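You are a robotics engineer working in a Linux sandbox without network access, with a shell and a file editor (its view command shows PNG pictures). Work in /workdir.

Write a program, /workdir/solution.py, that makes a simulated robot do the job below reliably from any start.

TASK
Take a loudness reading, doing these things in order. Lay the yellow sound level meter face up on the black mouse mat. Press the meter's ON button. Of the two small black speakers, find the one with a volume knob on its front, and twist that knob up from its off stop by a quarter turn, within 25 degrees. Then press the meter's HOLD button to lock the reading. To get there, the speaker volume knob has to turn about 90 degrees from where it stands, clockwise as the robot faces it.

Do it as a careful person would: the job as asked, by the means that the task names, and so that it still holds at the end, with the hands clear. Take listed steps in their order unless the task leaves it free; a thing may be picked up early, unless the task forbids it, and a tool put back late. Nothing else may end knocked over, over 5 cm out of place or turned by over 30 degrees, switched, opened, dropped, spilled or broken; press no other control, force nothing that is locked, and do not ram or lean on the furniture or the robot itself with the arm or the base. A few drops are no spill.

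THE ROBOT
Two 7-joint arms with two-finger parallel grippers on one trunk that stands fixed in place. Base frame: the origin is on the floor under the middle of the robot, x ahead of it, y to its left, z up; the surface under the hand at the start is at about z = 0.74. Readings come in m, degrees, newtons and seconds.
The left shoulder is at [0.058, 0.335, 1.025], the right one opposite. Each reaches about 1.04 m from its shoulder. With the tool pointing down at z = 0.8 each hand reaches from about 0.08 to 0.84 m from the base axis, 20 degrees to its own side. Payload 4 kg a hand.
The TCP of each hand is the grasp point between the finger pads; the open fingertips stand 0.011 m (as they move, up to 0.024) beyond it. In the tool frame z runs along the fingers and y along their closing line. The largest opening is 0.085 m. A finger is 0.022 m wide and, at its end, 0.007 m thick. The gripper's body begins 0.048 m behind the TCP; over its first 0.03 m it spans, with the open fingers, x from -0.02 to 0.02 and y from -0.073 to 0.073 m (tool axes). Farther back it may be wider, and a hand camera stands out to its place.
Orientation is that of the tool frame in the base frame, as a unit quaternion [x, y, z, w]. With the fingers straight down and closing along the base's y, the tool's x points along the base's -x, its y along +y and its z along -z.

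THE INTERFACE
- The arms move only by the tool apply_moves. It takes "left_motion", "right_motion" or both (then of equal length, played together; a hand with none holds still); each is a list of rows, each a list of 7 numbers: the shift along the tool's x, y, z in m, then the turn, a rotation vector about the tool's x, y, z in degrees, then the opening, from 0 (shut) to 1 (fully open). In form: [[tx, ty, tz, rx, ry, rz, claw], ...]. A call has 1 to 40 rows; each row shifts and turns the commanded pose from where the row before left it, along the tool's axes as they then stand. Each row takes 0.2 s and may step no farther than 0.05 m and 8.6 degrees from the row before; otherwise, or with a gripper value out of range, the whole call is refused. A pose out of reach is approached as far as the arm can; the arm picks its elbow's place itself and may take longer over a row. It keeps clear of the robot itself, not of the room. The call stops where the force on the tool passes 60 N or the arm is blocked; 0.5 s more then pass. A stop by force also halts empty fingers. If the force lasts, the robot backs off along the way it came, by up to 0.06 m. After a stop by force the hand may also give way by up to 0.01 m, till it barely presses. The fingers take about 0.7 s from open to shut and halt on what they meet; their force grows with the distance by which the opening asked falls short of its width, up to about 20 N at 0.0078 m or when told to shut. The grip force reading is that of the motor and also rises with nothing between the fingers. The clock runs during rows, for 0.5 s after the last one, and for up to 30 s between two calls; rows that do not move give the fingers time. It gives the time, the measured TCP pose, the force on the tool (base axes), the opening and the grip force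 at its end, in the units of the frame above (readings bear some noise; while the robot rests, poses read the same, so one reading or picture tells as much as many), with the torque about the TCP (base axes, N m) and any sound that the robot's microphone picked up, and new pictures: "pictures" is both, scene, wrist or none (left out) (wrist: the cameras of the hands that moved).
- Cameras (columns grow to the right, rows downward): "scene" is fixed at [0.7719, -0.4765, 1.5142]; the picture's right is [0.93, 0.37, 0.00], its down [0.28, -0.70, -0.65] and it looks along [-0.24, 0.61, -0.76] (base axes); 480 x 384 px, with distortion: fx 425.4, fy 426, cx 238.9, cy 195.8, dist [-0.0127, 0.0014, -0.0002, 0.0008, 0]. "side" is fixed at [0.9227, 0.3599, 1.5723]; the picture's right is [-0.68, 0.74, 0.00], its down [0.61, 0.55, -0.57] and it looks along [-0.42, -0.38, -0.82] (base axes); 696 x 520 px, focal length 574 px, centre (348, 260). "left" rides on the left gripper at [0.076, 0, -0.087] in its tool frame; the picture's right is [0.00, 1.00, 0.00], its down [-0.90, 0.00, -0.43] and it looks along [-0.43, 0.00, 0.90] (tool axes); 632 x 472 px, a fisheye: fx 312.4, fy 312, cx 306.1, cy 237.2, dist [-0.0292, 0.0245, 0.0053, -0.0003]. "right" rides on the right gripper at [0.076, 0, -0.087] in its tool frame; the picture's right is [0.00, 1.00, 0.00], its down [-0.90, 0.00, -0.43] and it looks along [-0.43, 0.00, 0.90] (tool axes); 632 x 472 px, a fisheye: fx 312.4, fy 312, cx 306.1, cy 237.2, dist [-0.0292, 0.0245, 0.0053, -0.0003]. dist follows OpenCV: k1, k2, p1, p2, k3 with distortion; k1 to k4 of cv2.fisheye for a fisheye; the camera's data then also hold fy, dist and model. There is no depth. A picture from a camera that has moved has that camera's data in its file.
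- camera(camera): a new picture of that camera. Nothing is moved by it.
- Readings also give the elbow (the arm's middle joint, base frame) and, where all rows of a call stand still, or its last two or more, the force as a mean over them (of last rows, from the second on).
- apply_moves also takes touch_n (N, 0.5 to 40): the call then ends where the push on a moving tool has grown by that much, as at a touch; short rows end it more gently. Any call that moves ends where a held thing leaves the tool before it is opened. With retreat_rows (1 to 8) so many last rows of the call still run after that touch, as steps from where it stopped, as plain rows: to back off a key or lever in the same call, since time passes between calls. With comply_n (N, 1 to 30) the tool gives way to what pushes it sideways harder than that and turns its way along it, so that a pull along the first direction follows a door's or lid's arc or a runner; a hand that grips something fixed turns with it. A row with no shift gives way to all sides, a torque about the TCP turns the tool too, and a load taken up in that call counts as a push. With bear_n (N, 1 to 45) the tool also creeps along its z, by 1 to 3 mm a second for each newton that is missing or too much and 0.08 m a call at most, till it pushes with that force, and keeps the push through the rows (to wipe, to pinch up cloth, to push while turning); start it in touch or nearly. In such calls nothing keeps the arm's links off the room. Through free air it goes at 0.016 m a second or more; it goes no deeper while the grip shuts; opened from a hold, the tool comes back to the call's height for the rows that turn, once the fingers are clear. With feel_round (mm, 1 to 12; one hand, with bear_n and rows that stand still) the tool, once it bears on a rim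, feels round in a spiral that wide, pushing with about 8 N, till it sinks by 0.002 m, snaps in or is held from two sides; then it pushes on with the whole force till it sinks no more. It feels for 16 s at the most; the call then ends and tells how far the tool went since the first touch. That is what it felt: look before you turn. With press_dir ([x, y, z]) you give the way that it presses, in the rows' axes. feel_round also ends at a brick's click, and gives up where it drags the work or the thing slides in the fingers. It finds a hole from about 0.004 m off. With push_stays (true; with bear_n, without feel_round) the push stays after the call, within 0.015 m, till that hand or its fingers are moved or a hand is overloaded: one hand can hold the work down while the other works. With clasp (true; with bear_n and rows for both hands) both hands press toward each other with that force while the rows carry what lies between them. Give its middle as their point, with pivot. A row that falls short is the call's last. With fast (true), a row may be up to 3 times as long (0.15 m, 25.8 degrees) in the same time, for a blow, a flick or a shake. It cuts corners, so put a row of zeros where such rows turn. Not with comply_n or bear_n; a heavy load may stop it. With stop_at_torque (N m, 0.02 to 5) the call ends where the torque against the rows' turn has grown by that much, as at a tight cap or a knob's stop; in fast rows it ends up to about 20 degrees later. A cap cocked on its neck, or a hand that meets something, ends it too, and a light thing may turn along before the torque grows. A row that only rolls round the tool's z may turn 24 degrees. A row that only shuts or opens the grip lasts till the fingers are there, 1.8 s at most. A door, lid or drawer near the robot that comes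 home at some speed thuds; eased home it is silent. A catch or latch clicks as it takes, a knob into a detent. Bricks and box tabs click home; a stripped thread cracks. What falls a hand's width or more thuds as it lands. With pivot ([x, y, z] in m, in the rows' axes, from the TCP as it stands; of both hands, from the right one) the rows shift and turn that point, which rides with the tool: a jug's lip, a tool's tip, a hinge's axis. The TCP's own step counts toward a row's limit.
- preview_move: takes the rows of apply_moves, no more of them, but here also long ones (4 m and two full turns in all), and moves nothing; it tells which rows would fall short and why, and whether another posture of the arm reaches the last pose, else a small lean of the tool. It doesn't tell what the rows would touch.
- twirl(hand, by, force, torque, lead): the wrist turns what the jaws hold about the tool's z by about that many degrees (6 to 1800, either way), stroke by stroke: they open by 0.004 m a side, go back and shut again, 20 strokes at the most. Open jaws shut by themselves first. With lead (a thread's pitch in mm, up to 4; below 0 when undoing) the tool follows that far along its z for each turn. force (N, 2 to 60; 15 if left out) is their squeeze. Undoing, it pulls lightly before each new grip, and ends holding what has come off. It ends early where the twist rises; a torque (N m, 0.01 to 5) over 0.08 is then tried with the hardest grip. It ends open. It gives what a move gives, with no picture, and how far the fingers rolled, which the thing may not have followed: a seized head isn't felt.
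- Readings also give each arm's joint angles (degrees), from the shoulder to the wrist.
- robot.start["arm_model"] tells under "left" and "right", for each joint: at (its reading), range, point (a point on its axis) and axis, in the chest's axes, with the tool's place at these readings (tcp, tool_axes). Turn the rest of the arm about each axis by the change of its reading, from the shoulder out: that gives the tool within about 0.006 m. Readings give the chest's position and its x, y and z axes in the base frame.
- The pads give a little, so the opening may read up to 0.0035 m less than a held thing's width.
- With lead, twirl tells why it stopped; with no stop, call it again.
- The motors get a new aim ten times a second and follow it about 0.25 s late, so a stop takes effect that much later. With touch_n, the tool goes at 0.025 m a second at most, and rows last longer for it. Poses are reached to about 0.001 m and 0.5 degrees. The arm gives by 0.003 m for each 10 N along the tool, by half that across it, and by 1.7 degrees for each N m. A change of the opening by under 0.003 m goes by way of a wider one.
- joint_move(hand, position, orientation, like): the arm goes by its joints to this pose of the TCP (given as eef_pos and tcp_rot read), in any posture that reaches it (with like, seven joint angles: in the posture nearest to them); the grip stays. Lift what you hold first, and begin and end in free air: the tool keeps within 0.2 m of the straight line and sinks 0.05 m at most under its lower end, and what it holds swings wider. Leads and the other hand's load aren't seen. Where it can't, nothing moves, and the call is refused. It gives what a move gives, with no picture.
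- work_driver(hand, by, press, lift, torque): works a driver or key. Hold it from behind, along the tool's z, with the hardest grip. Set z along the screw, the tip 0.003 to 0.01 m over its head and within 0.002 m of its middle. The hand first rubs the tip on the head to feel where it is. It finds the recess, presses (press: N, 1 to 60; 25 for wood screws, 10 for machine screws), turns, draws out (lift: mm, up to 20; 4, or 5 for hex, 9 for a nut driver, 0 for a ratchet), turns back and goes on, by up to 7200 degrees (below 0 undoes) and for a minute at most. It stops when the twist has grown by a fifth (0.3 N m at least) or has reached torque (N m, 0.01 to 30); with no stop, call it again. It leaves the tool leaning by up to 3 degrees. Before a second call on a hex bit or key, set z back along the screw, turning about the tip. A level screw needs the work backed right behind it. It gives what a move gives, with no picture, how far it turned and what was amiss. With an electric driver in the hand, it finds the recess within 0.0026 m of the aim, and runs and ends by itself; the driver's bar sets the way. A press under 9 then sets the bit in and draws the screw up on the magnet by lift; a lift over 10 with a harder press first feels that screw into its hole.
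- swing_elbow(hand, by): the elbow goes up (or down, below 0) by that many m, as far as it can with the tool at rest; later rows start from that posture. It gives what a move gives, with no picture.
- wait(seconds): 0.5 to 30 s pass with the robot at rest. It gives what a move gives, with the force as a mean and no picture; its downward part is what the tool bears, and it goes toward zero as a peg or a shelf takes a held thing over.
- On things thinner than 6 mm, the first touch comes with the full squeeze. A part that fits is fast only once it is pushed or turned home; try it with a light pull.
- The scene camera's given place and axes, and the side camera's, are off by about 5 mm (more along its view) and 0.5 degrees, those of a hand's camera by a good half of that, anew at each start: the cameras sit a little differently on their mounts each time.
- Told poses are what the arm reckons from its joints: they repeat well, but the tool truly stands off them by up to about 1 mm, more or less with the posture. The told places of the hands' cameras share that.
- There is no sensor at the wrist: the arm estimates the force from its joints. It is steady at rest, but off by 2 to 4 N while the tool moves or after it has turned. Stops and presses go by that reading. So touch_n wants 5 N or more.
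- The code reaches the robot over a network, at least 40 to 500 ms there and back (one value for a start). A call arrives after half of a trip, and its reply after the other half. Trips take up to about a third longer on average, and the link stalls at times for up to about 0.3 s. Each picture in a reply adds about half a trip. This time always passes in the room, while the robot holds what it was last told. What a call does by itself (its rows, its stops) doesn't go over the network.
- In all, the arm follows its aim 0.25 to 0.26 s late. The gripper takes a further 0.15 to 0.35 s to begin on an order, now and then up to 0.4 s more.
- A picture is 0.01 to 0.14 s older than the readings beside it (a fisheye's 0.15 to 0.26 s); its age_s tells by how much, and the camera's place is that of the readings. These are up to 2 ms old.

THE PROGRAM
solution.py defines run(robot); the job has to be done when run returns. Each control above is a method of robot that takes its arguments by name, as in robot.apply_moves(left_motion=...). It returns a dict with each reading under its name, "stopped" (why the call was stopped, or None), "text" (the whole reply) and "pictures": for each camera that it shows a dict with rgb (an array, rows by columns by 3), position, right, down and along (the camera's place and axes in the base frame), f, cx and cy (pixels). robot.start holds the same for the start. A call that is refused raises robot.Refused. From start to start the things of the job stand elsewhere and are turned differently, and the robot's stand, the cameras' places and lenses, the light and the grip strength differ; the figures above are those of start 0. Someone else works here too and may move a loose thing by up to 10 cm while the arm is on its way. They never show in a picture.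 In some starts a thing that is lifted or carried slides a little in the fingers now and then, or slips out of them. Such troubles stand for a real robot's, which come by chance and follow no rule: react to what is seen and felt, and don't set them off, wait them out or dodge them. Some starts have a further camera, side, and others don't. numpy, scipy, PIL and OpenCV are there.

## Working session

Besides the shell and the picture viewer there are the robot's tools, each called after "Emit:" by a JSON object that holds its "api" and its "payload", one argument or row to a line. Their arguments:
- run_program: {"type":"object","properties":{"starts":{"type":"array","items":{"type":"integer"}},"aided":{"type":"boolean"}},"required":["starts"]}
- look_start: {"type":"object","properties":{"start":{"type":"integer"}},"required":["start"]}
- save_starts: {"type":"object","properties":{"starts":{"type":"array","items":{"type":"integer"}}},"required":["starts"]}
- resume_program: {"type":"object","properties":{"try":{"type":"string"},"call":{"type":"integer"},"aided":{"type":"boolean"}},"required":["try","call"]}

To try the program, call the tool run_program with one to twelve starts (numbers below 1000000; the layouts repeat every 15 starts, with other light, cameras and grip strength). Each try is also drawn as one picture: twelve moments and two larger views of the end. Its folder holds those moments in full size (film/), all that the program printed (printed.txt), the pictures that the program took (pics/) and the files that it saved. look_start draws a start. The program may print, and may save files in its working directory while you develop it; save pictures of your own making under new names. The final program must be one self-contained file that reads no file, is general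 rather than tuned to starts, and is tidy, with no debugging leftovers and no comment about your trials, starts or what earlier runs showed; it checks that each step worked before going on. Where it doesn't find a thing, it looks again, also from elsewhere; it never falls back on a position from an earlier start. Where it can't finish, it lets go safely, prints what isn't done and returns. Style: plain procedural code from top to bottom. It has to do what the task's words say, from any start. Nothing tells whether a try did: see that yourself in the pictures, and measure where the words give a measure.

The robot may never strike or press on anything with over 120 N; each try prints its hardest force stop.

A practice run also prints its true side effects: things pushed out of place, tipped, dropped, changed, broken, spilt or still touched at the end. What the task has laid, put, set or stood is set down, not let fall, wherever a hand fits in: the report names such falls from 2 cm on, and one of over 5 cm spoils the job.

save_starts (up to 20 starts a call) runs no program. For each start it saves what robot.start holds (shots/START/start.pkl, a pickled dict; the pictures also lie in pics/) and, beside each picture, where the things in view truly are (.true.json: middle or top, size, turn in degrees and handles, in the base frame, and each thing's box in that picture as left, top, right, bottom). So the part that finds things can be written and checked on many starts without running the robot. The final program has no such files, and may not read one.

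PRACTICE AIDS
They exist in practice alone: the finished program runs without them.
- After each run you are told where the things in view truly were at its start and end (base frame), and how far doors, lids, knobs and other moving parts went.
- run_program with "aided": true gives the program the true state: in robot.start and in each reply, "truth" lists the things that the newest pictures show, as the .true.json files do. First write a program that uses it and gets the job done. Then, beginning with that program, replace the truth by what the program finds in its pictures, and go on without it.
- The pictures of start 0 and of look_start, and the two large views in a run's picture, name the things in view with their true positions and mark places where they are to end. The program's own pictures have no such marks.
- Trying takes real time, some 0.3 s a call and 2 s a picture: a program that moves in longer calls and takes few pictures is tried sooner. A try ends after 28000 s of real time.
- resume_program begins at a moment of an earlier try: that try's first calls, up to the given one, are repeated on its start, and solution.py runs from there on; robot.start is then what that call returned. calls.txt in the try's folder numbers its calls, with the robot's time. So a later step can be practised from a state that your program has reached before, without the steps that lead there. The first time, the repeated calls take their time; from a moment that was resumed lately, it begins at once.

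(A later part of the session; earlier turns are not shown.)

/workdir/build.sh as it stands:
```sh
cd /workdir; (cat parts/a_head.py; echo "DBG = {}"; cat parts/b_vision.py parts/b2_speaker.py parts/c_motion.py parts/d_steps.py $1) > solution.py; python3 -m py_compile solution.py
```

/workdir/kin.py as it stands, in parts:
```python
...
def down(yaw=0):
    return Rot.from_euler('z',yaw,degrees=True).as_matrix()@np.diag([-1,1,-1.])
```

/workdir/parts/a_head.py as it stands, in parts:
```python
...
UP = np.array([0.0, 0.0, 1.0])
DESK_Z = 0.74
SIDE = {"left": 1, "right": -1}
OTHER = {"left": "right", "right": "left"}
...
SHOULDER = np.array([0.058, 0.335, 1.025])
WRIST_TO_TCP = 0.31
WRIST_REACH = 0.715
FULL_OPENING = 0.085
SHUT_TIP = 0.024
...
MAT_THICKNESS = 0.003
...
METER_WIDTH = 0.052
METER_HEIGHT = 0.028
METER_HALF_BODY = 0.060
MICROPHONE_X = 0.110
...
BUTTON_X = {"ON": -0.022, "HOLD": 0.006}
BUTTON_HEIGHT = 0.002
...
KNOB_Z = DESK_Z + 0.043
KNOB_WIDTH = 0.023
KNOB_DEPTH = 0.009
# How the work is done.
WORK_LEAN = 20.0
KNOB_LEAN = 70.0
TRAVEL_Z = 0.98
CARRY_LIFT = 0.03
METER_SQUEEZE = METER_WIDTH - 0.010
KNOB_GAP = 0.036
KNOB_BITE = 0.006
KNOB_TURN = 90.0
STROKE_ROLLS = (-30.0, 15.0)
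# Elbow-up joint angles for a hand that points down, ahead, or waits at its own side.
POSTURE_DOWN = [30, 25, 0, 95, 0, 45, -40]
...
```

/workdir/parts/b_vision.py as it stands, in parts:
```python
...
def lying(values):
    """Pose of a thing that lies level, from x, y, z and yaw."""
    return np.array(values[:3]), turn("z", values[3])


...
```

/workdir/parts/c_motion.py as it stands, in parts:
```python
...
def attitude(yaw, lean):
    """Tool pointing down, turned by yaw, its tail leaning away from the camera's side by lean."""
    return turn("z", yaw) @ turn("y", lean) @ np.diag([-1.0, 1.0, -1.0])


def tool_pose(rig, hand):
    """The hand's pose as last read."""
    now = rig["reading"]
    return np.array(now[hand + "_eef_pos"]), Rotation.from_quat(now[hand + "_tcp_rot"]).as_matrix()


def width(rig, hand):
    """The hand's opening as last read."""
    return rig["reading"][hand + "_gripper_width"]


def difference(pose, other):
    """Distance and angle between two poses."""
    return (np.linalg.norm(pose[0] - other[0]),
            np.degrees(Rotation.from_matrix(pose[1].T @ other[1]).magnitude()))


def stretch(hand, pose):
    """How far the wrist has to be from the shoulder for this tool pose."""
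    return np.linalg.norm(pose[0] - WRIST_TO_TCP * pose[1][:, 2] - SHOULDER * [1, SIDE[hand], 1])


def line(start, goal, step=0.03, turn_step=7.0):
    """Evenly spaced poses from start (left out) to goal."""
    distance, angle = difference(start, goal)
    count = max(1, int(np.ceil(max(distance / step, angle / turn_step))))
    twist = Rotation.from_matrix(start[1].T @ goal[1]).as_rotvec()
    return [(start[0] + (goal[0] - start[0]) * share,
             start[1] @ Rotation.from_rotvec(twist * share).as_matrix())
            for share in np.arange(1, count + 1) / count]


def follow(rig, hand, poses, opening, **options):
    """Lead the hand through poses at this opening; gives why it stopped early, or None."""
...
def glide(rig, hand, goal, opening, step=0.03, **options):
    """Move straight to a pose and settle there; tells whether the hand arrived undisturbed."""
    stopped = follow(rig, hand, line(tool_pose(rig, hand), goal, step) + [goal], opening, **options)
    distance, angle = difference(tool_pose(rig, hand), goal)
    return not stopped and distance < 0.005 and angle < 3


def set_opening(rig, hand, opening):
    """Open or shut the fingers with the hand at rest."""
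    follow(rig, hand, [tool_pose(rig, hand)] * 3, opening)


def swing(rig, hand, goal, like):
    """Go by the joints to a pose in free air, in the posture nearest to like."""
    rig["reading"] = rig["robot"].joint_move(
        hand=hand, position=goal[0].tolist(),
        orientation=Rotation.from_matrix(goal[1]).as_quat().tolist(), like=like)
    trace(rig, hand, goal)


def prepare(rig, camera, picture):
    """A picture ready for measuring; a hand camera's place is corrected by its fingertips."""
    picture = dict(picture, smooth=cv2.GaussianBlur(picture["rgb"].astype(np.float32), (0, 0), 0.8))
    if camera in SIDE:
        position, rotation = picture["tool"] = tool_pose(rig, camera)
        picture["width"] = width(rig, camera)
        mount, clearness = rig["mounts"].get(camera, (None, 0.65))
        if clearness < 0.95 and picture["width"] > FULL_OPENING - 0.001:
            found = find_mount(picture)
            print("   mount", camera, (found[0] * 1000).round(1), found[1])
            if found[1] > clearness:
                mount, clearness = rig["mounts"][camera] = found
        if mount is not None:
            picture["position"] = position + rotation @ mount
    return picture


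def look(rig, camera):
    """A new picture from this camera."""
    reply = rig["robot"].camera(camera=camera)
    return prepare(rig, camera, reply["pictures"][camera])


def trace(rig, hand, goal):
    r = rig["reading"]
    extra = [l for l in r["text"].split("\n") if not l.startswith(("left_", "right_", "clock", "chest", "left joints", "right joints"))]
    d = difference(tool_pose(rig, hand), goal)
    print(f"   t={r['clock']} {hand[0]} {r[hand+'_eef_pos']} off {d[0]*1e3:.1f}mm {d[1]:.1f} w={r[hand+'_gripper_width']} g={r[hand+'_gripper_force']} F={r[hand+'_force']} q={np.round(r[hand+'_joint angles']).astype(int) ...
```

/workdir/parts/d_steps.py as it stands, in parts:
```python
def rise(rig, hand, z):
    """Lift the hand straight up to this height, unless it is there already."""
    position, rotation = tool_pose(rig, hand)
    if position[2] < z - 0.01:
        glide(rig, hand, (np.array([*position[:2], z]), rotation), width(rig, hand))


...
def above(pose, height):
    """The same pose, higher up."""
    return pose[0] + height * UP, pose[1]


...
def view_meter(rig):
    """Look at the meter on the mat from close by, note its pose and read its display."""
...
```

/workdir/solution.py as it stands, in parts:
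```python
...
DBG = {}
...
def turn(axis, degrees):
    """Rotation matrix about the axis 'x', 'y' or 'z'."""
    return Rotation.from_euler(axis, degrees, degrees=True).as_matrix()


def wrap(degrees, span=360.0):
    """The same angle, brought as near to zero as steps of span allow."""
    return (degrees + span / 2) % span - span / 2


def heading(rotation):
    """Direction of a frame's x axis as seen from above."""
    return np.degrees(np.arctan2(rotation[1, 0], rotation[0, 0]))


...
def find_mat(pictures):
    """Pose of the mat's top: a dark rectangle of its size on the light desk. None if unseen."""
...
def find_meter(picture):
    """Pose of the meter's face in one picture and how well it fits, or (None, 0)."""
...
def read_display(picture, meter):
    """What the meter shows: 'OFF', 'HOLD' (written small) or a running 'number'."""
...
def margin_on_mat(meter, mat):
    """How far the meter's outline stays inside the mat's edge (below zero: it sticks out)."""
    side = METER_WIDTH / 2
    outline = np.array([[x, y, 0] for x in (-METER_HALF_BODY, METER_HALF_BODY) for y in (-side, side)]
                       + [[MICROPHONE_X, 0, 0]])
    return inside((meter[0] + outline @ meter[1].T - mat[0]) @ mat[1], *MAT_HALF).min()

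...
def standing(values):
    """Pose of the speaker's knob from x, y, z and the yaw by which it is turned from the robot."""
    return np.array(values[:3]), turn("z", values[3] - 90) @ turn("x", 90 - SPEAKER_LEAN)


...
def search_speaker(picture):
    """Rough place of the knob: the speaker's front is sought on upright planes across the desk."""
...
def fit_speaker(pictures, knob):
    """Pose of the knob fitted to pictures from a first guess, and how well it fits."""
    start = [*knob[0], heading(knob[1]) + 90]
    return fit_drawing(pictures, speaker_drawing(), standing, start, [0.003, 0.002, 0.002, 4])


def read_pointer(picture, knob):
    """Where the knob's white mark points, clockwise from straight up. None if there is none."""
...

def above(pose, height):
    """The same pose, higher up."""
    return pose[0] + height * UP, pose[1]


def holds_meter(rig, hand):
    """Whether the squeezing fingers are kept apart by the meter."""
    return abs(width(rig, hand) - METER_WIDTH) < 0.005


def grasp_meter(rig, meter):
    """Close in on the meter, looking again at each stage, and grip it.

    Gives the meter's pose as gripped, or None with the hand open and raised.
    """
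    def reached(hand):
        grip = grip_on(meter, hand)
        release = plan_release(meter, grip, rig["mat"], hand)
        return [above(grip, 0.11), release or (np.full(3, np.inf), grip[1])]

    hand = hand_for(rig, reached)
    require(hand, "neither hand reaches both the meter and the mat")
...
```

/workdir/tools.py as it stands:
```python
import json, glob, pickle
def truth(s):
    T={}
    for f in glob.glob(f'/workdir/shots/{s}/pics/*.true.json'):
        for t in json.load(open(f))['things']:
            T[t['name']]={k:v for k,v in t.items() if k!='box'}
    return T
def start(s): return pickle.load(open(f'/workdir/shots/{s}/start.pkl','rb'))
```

Emit:
{"api": "resume_program", "payload": {
  "try": "009_start1",
  "call": 87
}}

```text
start 1: the program ran to its end; ended at 180 s after 3 calls; force stops 0; side effects: none; picture: runs/011_start1/film.png
truly, at the start (base frame, m): sound level meter middle [0.306, -0.153, 0.754], turned 2.0 degrees; mouse mat middle [0.74, -0.069, 0.743], turned 175.0 degrees; meter power button middle [0.308, -0.197, 0.769], slid to -0.0 (shut 0.0, open 0.001); speaker volume knob middle [0.973, 0.002, 0.782], turned to 0.0 degrees (shut 0.0, open 270.0); meter hold button middle [0.307, -0.169, 0.769], slid to -0.0 (shut 0.0, open 0.001); computer mouse middle [0.4, -0.4, 0.759], turned -90.0 degrees; blue usb stick middle [0.565, -0.225, 0.744], turned 10.0 degrees; player volume knob middle [0.68, -0.306, 0.759], turned to 200.0 degrees (shut 0.0, open 270.0); play button middle [0.684, -0.278, 0.755], slid to -0.0 (shut 0.0, open 0.001); keyboard middle [0.615, 0.4, 0.753], turned -88.0 degrees; music player middle [0.71, -0.29, 0.747], turned -90.0 degrees; earbud cord middle [0.79, 0.154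, 0.743]; yellow patch lead middle [0.707, -0.493, 0.743]; right earbud middle [0.805, 0.105, 0.752], turned -90.0 degrees; player lead mini plug middle [0.764, -0.274, 0.747], turned -90.0 degrees; left earbud middle [0.852, 0.203, 0.753], turned -90.0 degrees
truly, at the end (base frame, m): sound level meter middle [0.684, -0.05, 0.758], turned -4.0 degrees; mouse mat middle [0.741, -0.069, 0.743], turned 175.0 degrees; meter power button middle [0.681, -0.094, 0.773], slid to -0.0 (shut 0.0, open 0.001); speaker volume knob middle [0.973, 0.002, 0.782], turned to 0.0 degrees (shut 0.0, open 270.0); meter hold button middle [0.683, -0.066, 0.773], slid to -0.0 (shut 0.0, open 0.001); blue usb stick middle [0.565, -0.225, 0.744], turned 10.0 degrees; play button middle [0.684, -0.278, 0.755], slid to -0.0 (shut 0.0, open 0.001); music player middle [0.71, -0.29, 0.747], turned -90.0 degrees; player lead mini plug middle [0.764, -0.274, 0.747], turned -90.0 degrees; player volume knob middle [0.68, -0.306, 0.759], turned to 200.0 degrees (shut 0.0, open 270.0); player lead middle [0.87, -0.176, 0.742]; computer mouse middle [0.4, -0.4, 0.759], turned -90.0 degrees; right earbud middle [0.805, 0.105, 0.752], turned -90.0 degrees; player lead jack plug middle [0.914, -0.115, 0.745], turned 0.0 degrees; charging plug middle [0.801, -0.324, 0.743], turned 95.0 degrees; earbud cord middle [0.79, 0.154, 0.743]
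truly, parts that move: meter power button slides from 0 (shut) to 1 (open) mm: -0 at the start, -0 to -0 on the way, -0 at the end; speaker volume knob turns from 0 (shut) to 270 (open) degrees: 0 at the start, 0 to 0 on the way, 0 at the end; meter hold button slides from 0 (shut) to 1 (open) mm: -0 at the start, -0 to -0 on the way, -0 at the end; player volume knob turns from 0 (shut) to 270 (open) degrees: 200 at the start, 200 to 200 on the way, 200 at the end; play button slides from 0 (shut) to 1 (open) mm: -0 at the start, -0 to -0 on the way, -0 at the end
[[0.008734672085106534, 2.3734125976728395e-05, -0.024170124953274894, 0.0, 0.0, 0.0, 0.0], [0.0, 0.0, 0.0, 0.0, 0.0, 0.0, 0.0]]
every row is in reach
refused row 1 steps farther than a row can; nothing moved
[0.6776, -0.0911, 0.8446] [0.835, -0.523, 0.146, 0.092]
```

```bash
cd /workdir && cat > parts/x_exp.py <<'E'

def trace(*a): pass
_print=print
def print(*a,**k):
    if not str(a[0]).startswith("   "): _print(*a,**k)
def heard(rig):
    return sum(l.count("click") for l in rig["reading"]["text"].split("\n") if "heard" in l)
def run(robot):
    rig = {"robot": robot, "reading": robot.wait(seconds=0.5), "hand": "left", "posture": {"left":POSTURE_DOWN}, "holding": False,
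           "mounts": {"left":(np.array([0.0763,0.0005,-0.085]),1.0)}, "mat": None, "meter": lying([0.6885,-0.0884,0.7695,85.7]),"fixed cameras":[]}
    hand="left"
    view_meter(rig)
    for name in ["touch","tap","tap2","touchgap"]:
      out=[]
      for k in range(5):
        position, rotation = rig["meter"]
        R=attitude(180,20); op=0.003 if name=="touchgap" else 0
        z = DESK_Z + MAT_THICKNESS + METER_HEIGHT + BUTTON_HEIGHT + SHUT_TIP
        touch = (np.array([*(position + BUTTON_X["ON"] * rotation[:, 0])[:2], z]), R)
        set_opening(rig, hand, op)
        glide(rig, hand, above(touch, 0.014), op)
        z0=rig["reading"]["left_eef_pos"][2]
        if name.startswith("touch"):
            follow(rig, hand, line(tool_pose(rig, hand), above(touch, -0.012), 0.003), op, touch_n=8)
        elif name=="tap":
            follow(rig, hand, [above(touch,-0.002),above(touch,-0.002),above(touch,0.03)], op)
        else:
            follow(rig, hand, [above(touch,-0.003),above(touch,0.03)], op)
        n=heard(rig)
        rise(rig, hand, DESK_Z + 0.11)
        out.append((n,heard(rig),z0,view_meter(rig)[:3],round(float(rig["meter"][0][0]),4)))
      print(name,out)
E
sh build.sh parts/x_exp.py
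```

```text
(no output)
```

Emit:
{"api": "resume_program", "payload": {
  "try": "006_start1",
  "call": 39
}}

```text
start 1: the program ran to its end; ended at 276 s after 123 calls; force stops 0; side effects: none; picture: runs/012_start1/film.png
truly, at the start (base frame, m): sound level meter middle [0.306, -0.153, 0.754], turned 2.0 degrees; mouse mat middle [0.74, -0.069, 0.743], turned 175.0 degrees; meter power button middle [0.308, -0.197, 0.769], slid to -0.0 (shut 0.0, open 0.001); speaker volume knob middle [0.973, 0.002, 0.782], turned to 0.0 degrees (shut 0.0, open 270.0); meter hold button middle [0.307, -0.169, 0.769], slid to -0.0 (shut 0.0, open 0.001); computer mouse middle [0.4, -0.4, 0.759], turned -90.0 degrees; blue usb stick middle [0.565, -0.225, 0.744], turned 10.0 degrees; player volume knob middle [0.68, -0.306, 0.759], turned to 200.0 degrees (shut 0.0, open 270.0); play button middle [0.684, -0.278, 0.755], slid to -0.0 (shut 0.0, open 0.001); keyboard middle [0.615, 0.4, 0.753], turned -88.0 degrees; music player middle [0.71, -0.29, 0.747], turned -90.0 degrees; earbud cord middle [0.79, 0.154, 0.743]; yellow patch lead middle [0.707, -0.493, 0.743]; right earbud middle [0.805, 0.105, 0.752], turned -90.0 degrees; player lead mini plug middle [0.764, -0.274, 0.747], turned -90.0 degrees; left earbud middle [0.852, 0.203, 0.753], turned -90.0 degrees
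truly, at the end (base frame, m): sound level meter middle [0.68, -0.068, 0.758], turned -7.0 degrees; mouse mat middle [0.74, -0.068, 0.743], turned 175.0 degrees; meter power button middle [0.675, -0.112, 0.773], slid to -0.0 (shut 0.0, open 0.001); speaker volume knob middle [0.973, 0.002, 0.782], turned to 0.0 degrees (shut 0.0, open 270.0); meter hold button middle [0.678, -0.084, 0.773], slid to -0.0 (shut 0.0, open 0.001); blue usb stick middle [0.565, -0.225, 0.744], turned 10.0 degrees; play button middle [0.684, -0.278, 0.755], slid to -0.0 (shut 0.0, open 0.001); music player middle [0.71, -0.29, 0.747], turned -90.0 degrees; computer mouse middle [0.4, -0.4, 0.759], turned -90.0 degrees; player volume knob middle [0.68, -0.306, 0.759], turned to 200.0 degrees (shut 0.0, open 270.0); player lead mini plug middle [0.764, -0.274, 0.747], turned -90.0 degrees; player lead middle [0.87, -0.176, 0.742]; right earbud middle [0.805, 0.105, 0.752], turned -90.0 degrees; player lead jack plug middle [0.914, -0.115, 0.745], turned 0.0 degrees; charging plug middle [0.801, -0.324, 0.743], turned 95.0 degrees; earbud cord middle [0.79, 0.154, 0.743]
truly, parts that move: meter power button slides from 0 (shut) to 1 (open) mm: -0 at the start, -0 to 1.2 on the way, -0 at the end; speaker volume knob turns from 0 (shut) to 270 (open) degrees: 0 at the start, 0 to 0 on the way, 0 at the end; meter hold button slides from 0 (shut) to 1 (open) mm: -0 at the start, -0 to -0 on the way, -0 at the end; player volume knob turns from 0 (shut) to 270 (open) degrees: 200 at the start, 200 to 200 on the way, 200 at the end; play button slides from 0 (shut) to 1 (open) mm: -0 at the start, -0 to -0 on the way, -0 at the end; lamp button slides from 0 (shut) to 1 (open) mm: -0 at the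 start, -0 to -0 on the way, -0 at the end; earbud power button slides from 0 (shut) to 1 (open) mm: -0 at the start, -0 to -0 on the way, -0 at the end
touch [(4, 0, 0.8102, 'num', 0.6875), (4, 0, 0.8107, 'OFF', 0.6858), (4, 0, 0.8107, 'OFF', 0.6857), (3, 0, 0.8109, 'OFF', 0.6852), (3, 3, 0.8099, 'num', 0.684)]
tap [(3, 0, 0.8112, 'num', 0.6837), (3, 0, 0.8101, 'num', 0.6831), (4, 0, 0.8105, 'num', 0.6822), (3, 0, 0.8098, 'num', 0.682), (3, 0, 0.8101, 'num', 0.6816)]
tap2 [(1, 0, 0.8113, 'OFF', 0.6817), (2, 0, 0.8102, 'num', 0.6814), (2, 0, 0.8108, 'OFF', 0.6808), (2, 0, 0.8112, 'OFF', 0.6801), (2, 0, 0.8107, 'num', 0.6795)]
touchgap [(4, 4, 0.8105, 'OFF', 0.68), (4, 0, 0.811, 'OFF', 0.6789), (4, 0, 0.8103, 'num', 0.6785), (4, 4, 0.8109, 'num', 0.6775), (1, 0, 0.8101, 'OFF', 0.6766)]
```

```bash
cd /workdir && cp -r parts parts_old && python3 - <<'E'
import re
a=open('parts/a_head.py').read()
a=a.replace("WRIST_REACH = 0.715\n","WRIST_REACH = (0.30, 0.715)\n").replace("CARRY_LIFT = 0.03\n","CARRY_LIFT = 0.035\n")
a=a[:a.index("# Elbow-up joint angles")]+"""# Elbow-up joint angles for a hand that points down or ahead.
POSTURE_DOWN = [0, 25, 0, 95, 0, 45, 0]
POSTURE_AHEAD = [20, 50, 0, 110, -40, -50, 20]

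"""
open('parts/a_head.py','w').write(a)
c=open('parts/c_motion.py').read()
old=c[c.index("def stretch("):c.index("def line(")]
c=c.replace(old,'''def above(pose, height):
    """The same pose, higher up."""
    return pose[0] + height * UP, pose[1]


def wrist(hand, pose):
    """Where the wrist has to be for this tool pose, seen from the shoulder."""
    return pose[0] - WRIST_TO_TCP * pose[1][:, 2] - SHOULDER * [1, SIDE[hand], 1]


def reaches(hand, poses):
    """Whether the arm gets to all these tool poses, neither folded up nor stretched out."""
    return all(WRIST_REACH[0] < np.linalg.norm(wrist(hand, pose)) < WRIST_REACH[1] for pose in poses)


def points_ahead(pose):
    """Whether the fingers point more ahead than down."""
    return pose[1][2, 2] > -0.7


''')
old=c[c.index("def swing("):c.index("def prepare(")]
c=c.replace(old,'''def swing(rig, hand, goal):
    """Go by the joints to a pose in free air, with the elbow up."""
    like = list(POSTURE_AHEAD if points_ahead(goal) else POSTURE_DOWN)
    if not points_ahead(goal):
        x, y, _ = wrist(hand, goal)
        like[0] = float(-SIDE[hand] * np.degrees(np.arctan2(y, x)))
        like[6] = float(wrap(180 - SIDE[hand] * heading(-goal[1]) - like[0]))
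    rig["reading"] = rig["robot"].joint_move(
        hand=hand, position=goal[0].tolist(),
        orientation=Rotation.from_matrix(goal[1]).as_quat().tolist(), like=like)
    trace(rig, hand, goal)


''')
open('parts/c_motion.py','w').write(c)
E
cat > parts/d_steps.py <<'E'

def require(condition, trouble):
    """Give up the job, saying why, unless the condition holds."""
    if not condition:
        raise RuntimeError(trouble)


def rise(rig, hand, z):
    """Lift the hand straight up to this height, unless it is there already."""
    position, rotation = tool_pose(rig, hand)
    if position[2] < z - 0.01:
        glide(rig, hand, (np.array([*position[:2], z]), rotation), width(rig, hand))


def withdraw(rig, hand):
    """Take the empty hand up from the desk, and back from the speaker if it points at it."""
    position, rotation = pose = tool_pose(rig, hand)
    back = min(position[0], 0.66 if points_ahead(pose) else position[0] - 0.03)
    if position[2] < TRAVEL_Z - 0.04 or position[0] > 0.7:
        glide(rig, hand, (np.array([max(back, 0.3), position[1], TRAVEL_Z - 0.02]), rotation),
              width(rig, hand))


def travel(rig, hand, goal):
    """Bring a hand, open and empty, to a pose high over the desk; the other one waits aside."""
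    if rig["hand"] != hand:
        other = OTHER[hand]
        withdraw(rig, other)
        swing(rig, other, (np.array([0.40, 0.48 * SIDE[other], TRAVEL_Z]), attitude(45 * SIDE[other], 0)))
        rig["hand"] = hand
    withdraw(rig, hand)
    swing(rig, hand, goal)
    set_opening(rig, hand, FULL_OPENING)


def hands(rig):
    """Both hands, the one at work first."""
    first = rig["hand"] or "left"
    return first, OTHER[first]


def hand_for(rig, poses):
    """A hand that reaches all these poses, or None."""
    return next((hand for hand in hands(rig) if reaches(hand, poses)), None)


def room_pictures(rig):
    """New pictures from the fixed cameras."""
    return [look(rig, camera) for camera in rig["fixed cameras"]]


def survey(rig, find, what):
    """Look for a thing from where the cameras are, then from several places over the desk."""
    for place in (None, (0.44, 0.0, 0), (0.56, 0.0, 20), (0.46, 0.25, 0), (0.46, -0.25, 0)):
        if place is not None:
            view = np.array([*place[:2], 1.05]), attitude(180, place[2])
            travel(rig, hand_for(rig, [view]), view)
        found = find([look(rig, hands(rig)[0])] + room_pictures(rig))
        if found is not None:
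            return found
    raise RuntimeError(f"the {what} was not found")


def spot_meter(pictures):
    """The meter's pose from the first of these pictures that shows it well, or None."""
    for picture in pictures:
        meter, likeness = find_meter(picture)
        if likeness > 0.7:
            return meter
    return None


# ---------------------------------------------------------------- step 1: the meter onto the mat

def inspect_mat(rig):
    """Look straight down on the mat and note where it lies; gives the hand camera's picture."""
    for _ in range(4):
        x, y, _ = rig["mat"][0]
        view = np.array([np.clip(x - 0.16, 0.42, 0.62), y, TRAVEL_Z]), attitude(180, WORK_LEAN)
        hand = hand_for(rig, [view])
        require(hand, "the mat is out of reach")
        travel(rig, hand, view)
        picture = look(rig, hand)
        mat = find_mat([picture])
        print("   mat", mat and (mat[0], heading(mat[1])), DBG["mat"])
        if mat is not None:
            rig["mat"] = mat
            return picture
        rig["mat"] = survey(rig, find_mat, "mouse mat")
    raise RuntimeError("the mouse mat could not be made out from above")


def grip_on(meter, yaw, lean):
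    """Tool pose for holding the meter across its body, turned the way that is nearer to yaw."""
    return (np.array([*meter[0][:2], DESK_Z + METER_HEIGHT]),
            attitude(yaw + wrap(heading(meter[1]) - yaw, 180), lean))


def carried(meter, grip, tool):
    """Where the meter is when the tool that took it at the pose grip stands at the pose tool."""
    rotation = tool[1] @ grip[1].T
    return tool[0] + rotation @ (meter[0] - grip[0]), rotation @ meter[1]


def plan_release(meter, grip, mat, hand):
    """Tool pose that lays the meter on the mat's near half, crosswise if it can. None if too far."""
    skew = wrap(heading(mat[1]), 90)
    for yaw in (90, 135, 180):
        spin = turn("z", yaw * SIDE[hand] + skew - heading(-grip[1]))
        middle = mat[0] - (spin @ meter[1])[:, 0] * (MICROPHONE_X - METER_HALF_BODY) / 2
        for nearer in (0.035, 0.05, 0.065, 0.02):
            release = middle - nearer * turn("z", skew)[:, 0] + METER_HEIGHT * UP, spin @ grip[1]
            if (reaches(hand, [release, above(release, CARRY_LIFT)])
                    and margin_on_mat(carried(meter, grip, release), mat) > 0.012):
                return release
    return None


def plan_grip(rig, meter):
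    """The hand, the tool's lean and the grip with which the meter can be taken to the mat."""
    for lean in (WORK_LEAN, 0.0):
        for hand in hands(rig):
            grip = grip_on(meter, 115 * SIDE[hand], lean)
            if (reaches(hand, [grip, above(grip, 0.18)])
                    and plan_release(meter, grip, rig["mat"], hand) is not None):
                return hand, lean, grip
    raise RuntimeError("neither hand reaches both the meter and the mat")


def holds_meter(rig, hand):
    """Whether the squeezing fingers are kept apart by the meter."""
    return abs(width(rig, hand) - METER_WIDTH) < 0.005


def grasp_meter(rig, meter):
    """Close in on the meter, looking again at each stage, and grip it.

    Gives the meter's pose as gripped, or None with the hand open and raised.
    """
    hand, lean, grip = plan_grip(rig, meter)
    travel(rig, hand, above(grip, 0.18))
    for height, allowed in ((0.11, 0.04), (0.055, 0.008), (0.025, 0.004)):
        arrived = glide(rig, hand, above(grip, height), FULL_OPENING)
        meter, likeness = find_meter(look(rig, hand))
        print("   meter", meter and (meter[0], heading(meter[1])), likeness)
        if not arrived or likeness < 0.8:
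            break
        aim, grip = grip, grip_on(meter, heading(-grip[1]), lean)
        distance, angle = difference(aim, grip)
        if max(distance, np.radians(angle) * METER_HALF_BODY) > allowed:
            break
    else:
        if glide(rig, hand, grip, FULL_OPENING, step=0.005, touch_n=9):
            set_opening(rig, hand, METER_SQUEEZE)
            if holds_meter(rig, hand):
                rig["holding"] = True
                return meter
            set_opening(rig, hand, FULL_OPENING)
    rise(rig, hand, DESK_Z + 0.18)
    return None


def set_down(rig, hand):
    """Lower the meter until it is felt to rest, let go and lift the hand off it."""
    for _ in range(3):
        position, rotation = tool_pose(rig, hand)
        if not holds_meter(rig, hand):
            break
        lowest = np.array([*position[:2], DESK_Z + METER_HEIGHT - 0.004]), rotation
        follow(rig, hand, line((position, rotation), lowest, 0.002), METER_SQUEEZE, touch_n=7)
        z = tool_pose(rig, hand)[0][2]
        if z < DESK_Z + METER_HEIGHT + MAT_THICKNESS + 0.002 or z > position[2] - 0.0015:
            break
    set_opening(rig, hand, FULL_OPENING)
    rig["holding"] = False
    rise(rig, hand, DESK_Z + 0.10)


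def carry_meter(rig, meter):
    """Take the gripped meter to the mat, low over the desk, and set it down there."""
    hand = rig["hand"]
    grip = tool_pose(rig, hand)
    glide(rig, hand, above(grip, CARRY_LIFT), METER_SQUEEZE, step=0.01)
    for _ in range(3):
        release = plan_release(meter, grip, rig["mat"], hand)
        if release is None or not holds_meter(rig, hand):
            break
        if not glide(rig, hand, above(release, CARRY_LIFT - MAT_THICKNESS), METER_SQUEEZE, step=0.02):
            continue
        mat = find_mat([look(rig, hand)] + room_pictures(rig))
        print("   mat", mat and (mat[0], heading(mat[1]), margin_on_mat(carried(meter, grip, release), mat)), DBG["mat"])
        if mat is None or margin_on_mat(carried(meter, grip, release), mat) > 0.005:
            break
        rig["mat"] = mat
    if not holds_meter(rig, hand):
        print("The meter slipped out of the fingers.")
    set_down(rig, hand)


def lay_meter(rig):
    """Put the meter on the mat, unless it lies there, and see it there from above."""
    if rig["mat"] is None:
        rig["mat"] = survey(rig, find_mat, "mouse mat")
    for _ in range(8):
        meter = spot_meter([inspect_mat(rig)])
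        if meter is not None and margin_on_mat(meter, rig["mat"]) > 0.004:
            print("   on mat", meter[0], margin_on_mat(meter, rig["mat"]))
            rig["meter"] = meter
            return
        for _ in range(4):
            meter = grasp_meter(rig, meter or survey(rig, spot_meter, "sound level meter"))
            if meter is not None:
                break
        require(meter, "the meter could not be gripped")
        carry_meter(rig, meter)
    raise RuntimeError("the meter did not come to lie on the mat")


# ---------------------------------------------------------------- steps 2 and 4: the buttons

def at_button(meter, name):
    """Tool pose at which the shut fingertips just touch this button of the meter on the mat."""
    x, y, _ = meter[0] + BUTTON_X[name] * meter[1][:, 0]
    z = DESK_Z + MAT_THICKNESS + METER_HEIGHT + BUTTON_HEIGHT + SHUT_TIP
    return np.array([x, y, z]), attitude(180, WORK_LEAN)


def view_meter(rig):
    """Look at the meter on the mat from close by, note its pose and read its display."""
    for _ in range(4):
        view = np.array([*rig["meter"][0][:2] - [0.03, 0], DESK_Z + 0.11]), attitude(180, WORK_LEAN)
        hand = hand_for(rig, [view] + [at_button(rig["meter"], name) for name in BUTTON_X])
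        require(hand, "the meter is out of reach")
        if hand != rig["hand"]:
            travel(rig, hand, (np.array([*view[0][:2] - [0.05, 0], TRAVEL_Z]), view[1]))
            look(rig, hand)
        glide(rig, hand, view, FULL_OPENING)
        picture = look(rig, hand)
        meter, likeness = find_meter(picture)
        print("   meter", meter and (meter[0], heading(meter[1])), likeness)
        if likeness > 0.8 and difference(meter, rig["meter"])[0] < 0.015:
            rig["meter"] = meter
            shown = read_display(picture, meter)
            print("   display", shown, DBG["tall"], DBG["off"])
            return shown
        lay_meter(rig)
    raise RuntimeError("the meter's display could not be seen")


def push_button(rig, name):
    """Push one of the meter's buttons with the shut fingertips and come straight back up."""
    hand = rig["hand"]
    touch = at_button(rig["meter"], name)
    set_opening(rig, hand, 0)
    if glide(rig, hand, above(touch, 0.014), 0):
        follow(rig, hand, line(tool_pose(rig, hand), above(touch, -0.012), 0.002), 0, touch_n=8)
    rise(rig, hand, DESK_Z + 0.11)


def press_until(rig, name, before, after):
    """Press a button while the display shows before, until it shows after."""
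    shown = view_meter(rig)
    for _ in range(10):
        if shown != before:
            break
        push_button(rig, name)
        shown = view_meter(rig)
    require(shown == after, f"the display shows {shown} where it should show {after}")


def switch_on(rig):
    """Press ON and see the display come alive."""
    press_until(rig, "ON", "OFF", "number")


def lock_reading(rig):
    """Press HOLD, see the display hold, and end high over the mat with the meter seen on it."""
    lay_meter(rig)
    press_until(rig, "HOLD", "number", "HOLD")
    lay_meter(rig)


# ---------------------------------------------------------------- step 3: the speaker's knob

def at_knob(knob, roll, back, high=0.0):
    """Tool pose with the fingertips this far before the knob's face, rolled about its axis.

    The tool dips more steeply than the axis does, which keeps its body off the desk.
    """
    axis = -knob[1][:, 2]
    rotation = (Rotation.from_rotvec(axis * roll, degrees=True).as_matrix()
                @ attitude(heading(knob[1]) - 90, KNOB_LEAN))
    return knob[0] - axis * back - rotation[:, 2] * SHUT_TIP + high * UP, rotation


def find_knob(rig):
    """Look along the back of the desk for the speaker that has a knob on its front."""
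    for x, y in ((0.62, 0.05), (0.70, 0.0), (0.66, 0.25), (0.66, -0.25)):
        view = np.array([x, y, TRAVEL_Z - 0.02]), attitude(180, KNOB_LEAN - 5)
        hand = hand_for(rig, [view])
        travel(rig, hand, view)
        picture = look(rig, hand)
        place = search_speaker(picture)
        if place is not None:
            knob, likeness = fit_speaker([picture], standing([*place, 0]))
            print("   speaker", place, DBG["search"], knob[0], heading(knob[1]) + 90, likeness)
            if likeness > 0.6:
                return standing([*place[:2], KNOB_Z, 0])
    raise RuntimeError("no speaker with a knob was found")


def refit_knob(rig, knob):
    """The knob's pose and pointer in a new picture, or None where it is not found in its place."""
    picture = look(rig, rig["hand"])
    fitted, likeness = fit_speaker([picture], knob)
    pointer = read_pointer(picture, fitted)
    print("   knob", fitted[0].round(4), round(heading(fitted[1]) + 90, 1), round(likeness, 2), pointer, np.round(DBG["pointer"], 1))
    if likeness < 0.6 or pointer is None or abs(fitted[0][2] - KNOB_Z) > 0.015:
        return None
    return fitted, pointer


def approach_knob(rig):
    """Find the knob and bring a hand up to it in stages; gives its pose and its pointer."""
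    for _ in range(3):
        knob = find_knob(rig)
        hand = min(hands(rig), key=lambda hand: np.linalg.norm(wrist(hand, at_knob(knob, 0, 0))))
        hand = hand_for(rig, [at_knob(knob, 0, -KNOB_BITE)]) or hand
        if hand != rig["hand"]:
            travel(rig, hand, at_knob(knob, 0, 0.28, 0.13))
        glide(rig, hand, at_knob(knob, 0, 0.25, 0.13), FULL_OPENING)
        for back, high, opening in ((0.11, 0.03, FULL_OPENING), (0.03, 0.005, KNOB_GAP)):
            arrived = glide(rig, hand, at_knob(knob, 0, back, high), opening, step=0.02)
            seen = refit_knob(rig, knob) if arrived else None
            if seen is None:
                break
            knob = seen[0]
        else:
            return seen
    raise RuntimeError("the speaker's knob could not be made out from close by")


def stroke(rig, knob, degrees, bite):
    """Grip the knob, turn it by so much, let go and back off; tells whether it was gripped."""
    hand = rig["hand"]
    first = (SIDE[hand] * sum(STROKE_ROLLS) - degrees) / 2
    gripped = False
    if glide(rig, hand, at_knob(knob, first, 0.012), KNOB_GAP, step=0.01):
        goal = at_knob(knob, first, -bite)
        glide(rig, hand, goal, KNOB_GAP, step=0.003, touch_n=7)
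        bite -= (tool_pose(rig, hand)[0] - goal[0]) @ knob[1][:, 2]
        if bite > 0.003:
            set_opening(rig, hand, KNOB_SQUEEZE)
            gripped = abs(width(rig, hand) - KNOB_WIDTH) < 0.004
            if gripped:
                rolls = np.linspace(first, first + degrees, int(abs(degrees) / 5) + 2)[1:]
                follow(rig, hand, [at_knob(knob, roll, -bite) for roll in rolls], KNOB_SQUEEZE)
            set_opening(rig, hand, KNOB_GAP)
    position, rotation = tool_pose(rig, hand)
    glide(rig, hand, (position + 0.025 * knob[1][:, 2], rotation), KNOB_GAP, step=0.008)
    return gripped


def turn_knob(rig):
    """Turn the knob up by a quarter turn, stroke by stroke, going by its pointer."""
    knob, pointer = approach_knob(rig)
    goal = pointer + KNOB_TURN
    bite = KNOB_BITE
    widest = STROKE_ROLLS[1] - STROKE_ROLLS[0]
    for _ in range(8):
        missing = wrap(goal - pointer)
        if abs(missing) < 10:
            return
        if not stroke(rig, knob, float(np.clip(missing, -widest, widest)), bite):
            bite = min(bite + 0.0015, KNOB_DEPTH)
        glide(rig, rig["hand"], at_knob(knob, 0, 0.03, 0.005), KNOB_GAP, step=0.01)
        knob, pointer = refit_knob(rig, knob) or approach_knob(rig)
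    require(abs(wrap(goal - pointer)) < 15, "the knob did not follow the fingers")


# ---------------------------------------------------------------- the job

def let_go(rig):
    """After a failure: put down or let go of what is held, and draw the hand clear."""
    hand = rig["hand"]
    try:
        if rig["holding"]:
            set_down(rig, hand)
        if hand is not None:
            set_opening(rig, hand, max(KNOB_GAP, width(rig, hand)))
            withdraw(rig, hand)
    except rig["robot"].Refused as trouble:
        print(f"The hand could not be drawn clear: {trouble}.")


def run(robot):
    """Do the steps in their order; each one ends by checking its result in a picture."""
    rig = {"robot": robot, "reading": robot.start, "hand": None, "holding": False,
           "mounts": {}, "mat": None, "meter": None,
           "fixed cameras": [name for name in robot.start["pictures"] if name not in SIDE]}
    steps = [("lay the meter on the mat", lay_meter),
             ("press ON", switch_on),
             ("turn the speaker's knob up a quarter turn", turn_knob),
             ("press HOLD", lock_reading)]
    for number, (name, step) in enumerate(steps):
        try:
            step(rig)
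        except (RuntimeError, robot.Refused) as trouble:
            print(f"Stopped: {trouble}.")
            print("Not done: " + "; ".join(name for name, _ in steps[number:]) + ".")
            let_go(rig)
            return
        print(f"Done: {name}.")
E
sed -i 's/^KNOB_GAP = 0.036/KNOB_GAP = 0.036\nKNOB_SQUEEZE = KNOB_WIDTH - 0.010/' parts/a_head.py
python3 - <<'E'
c=open('/workdir/parts/c_motion.py').read()
c=c.replace('''"left joints", "right joints"))]''','''"left joints", "right joints"))]
    extra = [l[:110] for l in extra]''')
open('/workdir/parts/c_motion.py','w').write(c)
E
cat > parts/x_log.py <<'E'

_print = print
LOG = []
def print(*a):
    s = " ".join(str(x) for x in a)
    LOG.append(s)
    if not s.startswith("   "): _print(s)
_run = run
def run(robot):
    np.set_printoptions(precision=4, suppress=True, legacy="1.25")
    try: _run(robot)
    finally:
        open("log.txt", "w").write("\n".join(LOG) + "\n")
        _print("heard:", [l[l.index("heard")+7:].strip("']") for l in LOG if "heard" in l], "stops:", sum("stopped" in l for l in LOG), "hands:", "".join(sorted(set(l.split()[1] for l in LOG if l.startswith("   t=")))))
E
sh build.sh parts/x_log.py
python3 - <<'E'
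import sys; sys.path.insert(0,'/workdir')
exec(open('/workdir/solution.py').read())
from tools import *
for v in [(0.44, 0.0, 0), (0.56, 0.0, 20), (0.46, 0.25, 0), (0.46, -0.25, 0)]:
    p=np.array([*v[:2],1.05]),attitude(180,v[2]); _print(v,[round(np.linalg.norm(wrist(h,p)),3) for h in SIDE])
for v in ((0.62, 0.05), (0.70, 0.0), (0.66, 0.25), (0.66, -0.25)):
    p=np.array([*v,0.96]),attitude(180,65); _print(v,[round(np.linalg.norm(wrist(h,p)),3) for h in SIDE])
rng=np.random.default_rng(0)
from collections import Counter
for s in range(15):
    T=truth(s); m=T['sound level meter']; t=T['mouse mat']
    C=Counter()
    for k in range(300):
        d=rng.normal(size=2); d*=0.1/np.linalg.norm(d)*(k>0)
        e=rng.normal(size=2); e*=0.1/np.linalg.norm(e)*(k%3==2)
        if k%3==2: d*=0
        yaw=m['yaw']+90+(k>0)*rng.uniform(-20,20)
        R=turn('z',yaw); meter=(np.array([*(np.array(m['centre'][:2])+d),0.7695])-0.025*R[:,0],R)
        rig={'hand':'left','mat':(np.array([*(t['centre'][:2]+e),0.743]),turn('z',t['yaw']))}
        try:
            h,lean,g=plan_grip(rig,meter); r=plan_release(meter,g,rig['mat'],h); mm=carried(meter,g,r)
            hh=hand_for(rig,[at_button(mm,n) for n in BUTTON_X])
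            key=(h[0],lean,round(wrap(heading(-r[1]))/45)*45,hh and hh[0])
        except RuntimeError: key='none'
        C[key]+=1
        if k==0: first=key
    _print(s,first,dict(C))
E
```

```text
(0.44, 0.0, 0) [np.float64(0.609), np.float64(0.609)]
(0.56, 0.0, 20) [np.float64(0.608), np.float64(0.608)]
(0.46, 0.25, 0) [np.float64(0.53), np.float64(0.785)]
(0.46, -0.25, 0) [np.float64(0.785), np.float64(0.53)]
(0.62, 0.05) [np.float64(0.406), np.float64(0.481)]
(0.7, 0.0) [np.float64(0.497), np.float64(0.497)]
(0.66, 0.25) [np.float64(0.339), np.float64(0.671)]
(0.66, -0.25) [np.float64(0.671), np.float64(0.339)]
0 ('l', 20.0, 90, 'l') {('l', 20.0, 90, 'l'): 300}
1 ('l', 20.0, 90, 'l') {('l', 20.0, 90, 'l'): 248, 'none': 39, ('r', 20.0, -90, 'r'): 2, ('r', 0.0, -90, 'r'): 4, ('l', 20.0, 135, 'r'): 6, ('r', 20.0, -135, 'l'): 1}
2 ('l', 20.0, 90, 'l') {('l', 20.0, 90, 'l'): 282, ('l', 20.0, 135, 'l'): 18}
3 ('l', 20.0, 90, 'l') {('l', 20.0, 90, 'l'): 270, ('l', 20.0, 135, None): 4, ('r', 20.0, -90, 'r'): 10, ('l', 20.0, 135, 'r'): 7, ('r', 20.0, -135, 'l'): 5, ('r', 20.0, -90, 'l'): 4}
4 ('l', 20.0, 90, 'l') {('l', 20.0, 90, 'l'): 257, ('r', 20.0, -90, 'l'): 42, ('l', 0.0, 90, 'l'): 1}
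5 ('l', 20.0, 90, 'l') {('l', 20.0, 90, 'l'): 252, ('l', 20.0, 135, 'r'): 7, ('r', 20.0, -90, 'l'): 24, ('r', 20.0, -135, None): 4, ('r', 20.0, -90, 'r'): 9, ('l', 20.0, 135, 'l'): 3, ('r', 20.0, -135, 'l'): 1}
6 ('r', 20.0, -90, 'l') {('r', 20.0, -90, 'l'): 238, ('l', 20.0, 90, 'l'): 62}
7 ('l', 20.0, 90, 'l') {('l', 20.0, 90, 'l'): 266, ('l', 20.0, 135, 'l'): 2, ('r', 20.0, -135, None): 4, ('r', 20.0, -90, 'r'): 9, ('r', 20.0, -90, 'l'): 4, ('r', 20.0, -135, 'r'): 3, ('l', 20.0, 135, 'r'): 3, 'none': 5, ('l', 20.0, 135, None): 4}
8 ('l', 20.0, 90, 'l') {('l', 20.0, 90, 'l'): 264, ('l', 20.0, 135, 'l'): 26, ('r', 0.0, -90, 'l'): 1, ('r', 20.0, -90, 'l'): 5, 'none': 2, ('l', 20.0, 135, 'r'): 1, ('l', 20.0, 135, None): 1}
9 ('l', 20.0, 90, 'l') {('l', 20.0, 90, 'l'): 289, ('l', 20.0, 90, 'r'): 1, ('l', 20.0, 135, 'r'): 10}
10 ('l', 20.0, 90, 'l') {('l', 20.0, 90, 'l'): 282, ('r', 20.0, -90, 'l'): 18}
11 ('l', 20.0, 90, 'l') {('l', 20.0, 90, 'l'): 300}
12 ('l', 20.0, 90, 'l') {('l', 20.0, 90, 'l'): 235, ('r', 20.0, -90, 'l'): 64, ('l', 0.0, 90, 'l'): 1}
13 ('l', 20.0, 90, 'l') {('l', 20.0, 90, 'l'): 239, ('r', 20.0, -90, 'l'): 47, ('l', 20.0, 135, None): 3, 'none': 3, ('r', 20.0, -135, None): 5, ('l', 20.0, 135, 'r'): 3}
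14 ('r', 20.0, -90, 'l') {('r', 20.0, -90, 'l'): 274, 'none': 12, ('r', 20.0, -135, 'l'): 12, ('r', 0.0, -90, 'l'): 2}
```

```bash
cd /workdir && cat > t5.py <<'E'
import sys; sys.path.insert(0,'/workdir')
exec(open('/workdir/solution.py').read())
import builtins; _print=builtins.print
from tools import *
rng=np.random.default_rng(0)
from collections import Counter
for s in range(15):
    T=truth(s); m=T['sound level meter']; t=T['mouse mat']
    C=Counter()
    for k in range(300):
        d=rng.normal(size=2); d*=0.1/np.linalg.norm(d)*(k>0)
        e=rng.normal(size=2); e*=0.1/np.linalg.norm(e)*(k%3==2)
        if k%3==2: d*=0
        yaw=m['yaw']+90+(k>0)*rng.uniform(-20,20)
        R=turn('z',yaw); meter=(np.array([*(np.array(m['centre'][:2])+d),0.7695])-0.025*R[:,0],R)
        rig={'hand':'left','mat':(np.array([*(t['centre'][:2]+e),0.743]),turn('z',t['yaw']))}
        try:
            h,lean,g=plan_grip(rig,meter); r=plan_release(meter,g,rig['mat'],h); mm=carried(meter,g,r)
            rig['hand']=h
            hh=next((x for x in hands(rig) if reaches(x,[at_button(mm,n,*([x] if at_button.__code__.co_argcount>2 else [])) for n in BUTTON_X])),None)
            key=(h[0],lean,round(wrap(heading(-r[1]))/45)*45,hh and hh[0])
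            if hh is None: key='nobutton',k%3==2
        except RuntimeError: key='none',k%3==2
        C[key]+=1
        if k==0: first=key
    _print(s,first,{k:v for k,v in C.items() if k[0] in ('none','nobutton')})
E
python3 t5.py
```

```text
0 ('l', 20.0, 90, 'l') {}
1 ('l', 20.0, 90, 'l') {('none', True): 39}
2 ('l', 20.0, 90, 'l') {}
3 ('l', 20.0, 90, 'l') {('nobutton', True): 4}
4 ('l', 20.0, 90, 'l') {}
5 ('l', 20.0, 90, 'l') {('nobutton', True): 4}
6 ('r', 20.0, -90, 'r') {}
7 ('l', 20.0, 90, 'l') {('nobutton', True): 8, ('none', True): 5}
8 ('l', 20.0, 90, 'l') {('none', True): 2, ('nobutton', True): 1}
9 ('l', 20.0, 90, 'l') {}
10 ('l', 20.0, 90, 'l') {}
11 ('l', 20.0, 90, 'l') {}
12 ('l', 20.0, 90, 'l') {}
13 ('l', 20.0, 90, 'l') {('nobutton', True): 8, ('none', True): 3}
14 ('r', 20.0, -90, 'r') {('none', False): 12}
```

```bash
cd /workdir && python3 - <<'E'
a=open('parts/a_head.py').read()
a=a.replace("WRIST_REACH = (0.30, 0.715)","WRIST_REACH = (0.28, 0.72)").replace("WORK_LEAN = 20.0\n","WORK_LEAN = 20.0\nGRIP_LEANS = (20.0, 0.0, 32.0)\nBUTTON_LEAN = 28.0\n")
open('parts/a_head.py','w').write(a)
d=open('parts/d_steps.py').read()
d=d.replace("for lean in (WORK_LEAN, 0.0):","for lean in GRIP_LEANS:")
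d=d.replace("return np.array([x, y, z]), attitude(180, WORK_LEAN)","return np.array([x, y, z]), attitude(180, BUTTON_LEAN)")
d=d.replace("""view = np.array([*rig["meter"][0][:2] - [0.03, 0], DESK_Z + 0.11]), attitude(180, WORK_LEAN)""","""view = np.array([*rig["meter"][0][:2] - [0.02, 0], DESK_Z + 0.11]), attitude(180, BUTTON_LEAN)""")
d=d.replace("for nearer in (0.035, 0.05, 0.065, 0.02):","for nearer in (0.035, 0.05, 0.065, 0.08, 0.02):")
open('parts/d_steps.py','w').write(d)
E
sh build.sh parts/x_log.py; python3 t5.py
```

```text
0 ('l', 20.0, 90, 'l') {}
1 ('l', 20.0, 90, 'l') {}
2 ('l', 20.0, 90, 'l') {}
3 ('l', 20.0, 90, 'l') {}
4 ('l', 20.0, 90, 'l') {}
5 ('l', 20.0, 90, 'l') {}
6 ('r', 20.0, -90, 'r') {}
7 ('l', 20.0, 90, 'l') {}
8 ('l', 20.0, 90, 'l') {}
9 ('l', 20.0, 90, 'l') {}
10 ('l', 20.0, 90, 'l') {}
11 ('l', 20.0, 90, 'l') {}
12 ('l', 20.0, 90, 'l') {}
13 ('l', 20.0, 90, 'l') {}
14 ('r', 20.0, -90, 'r') {('none', False): 11}
```

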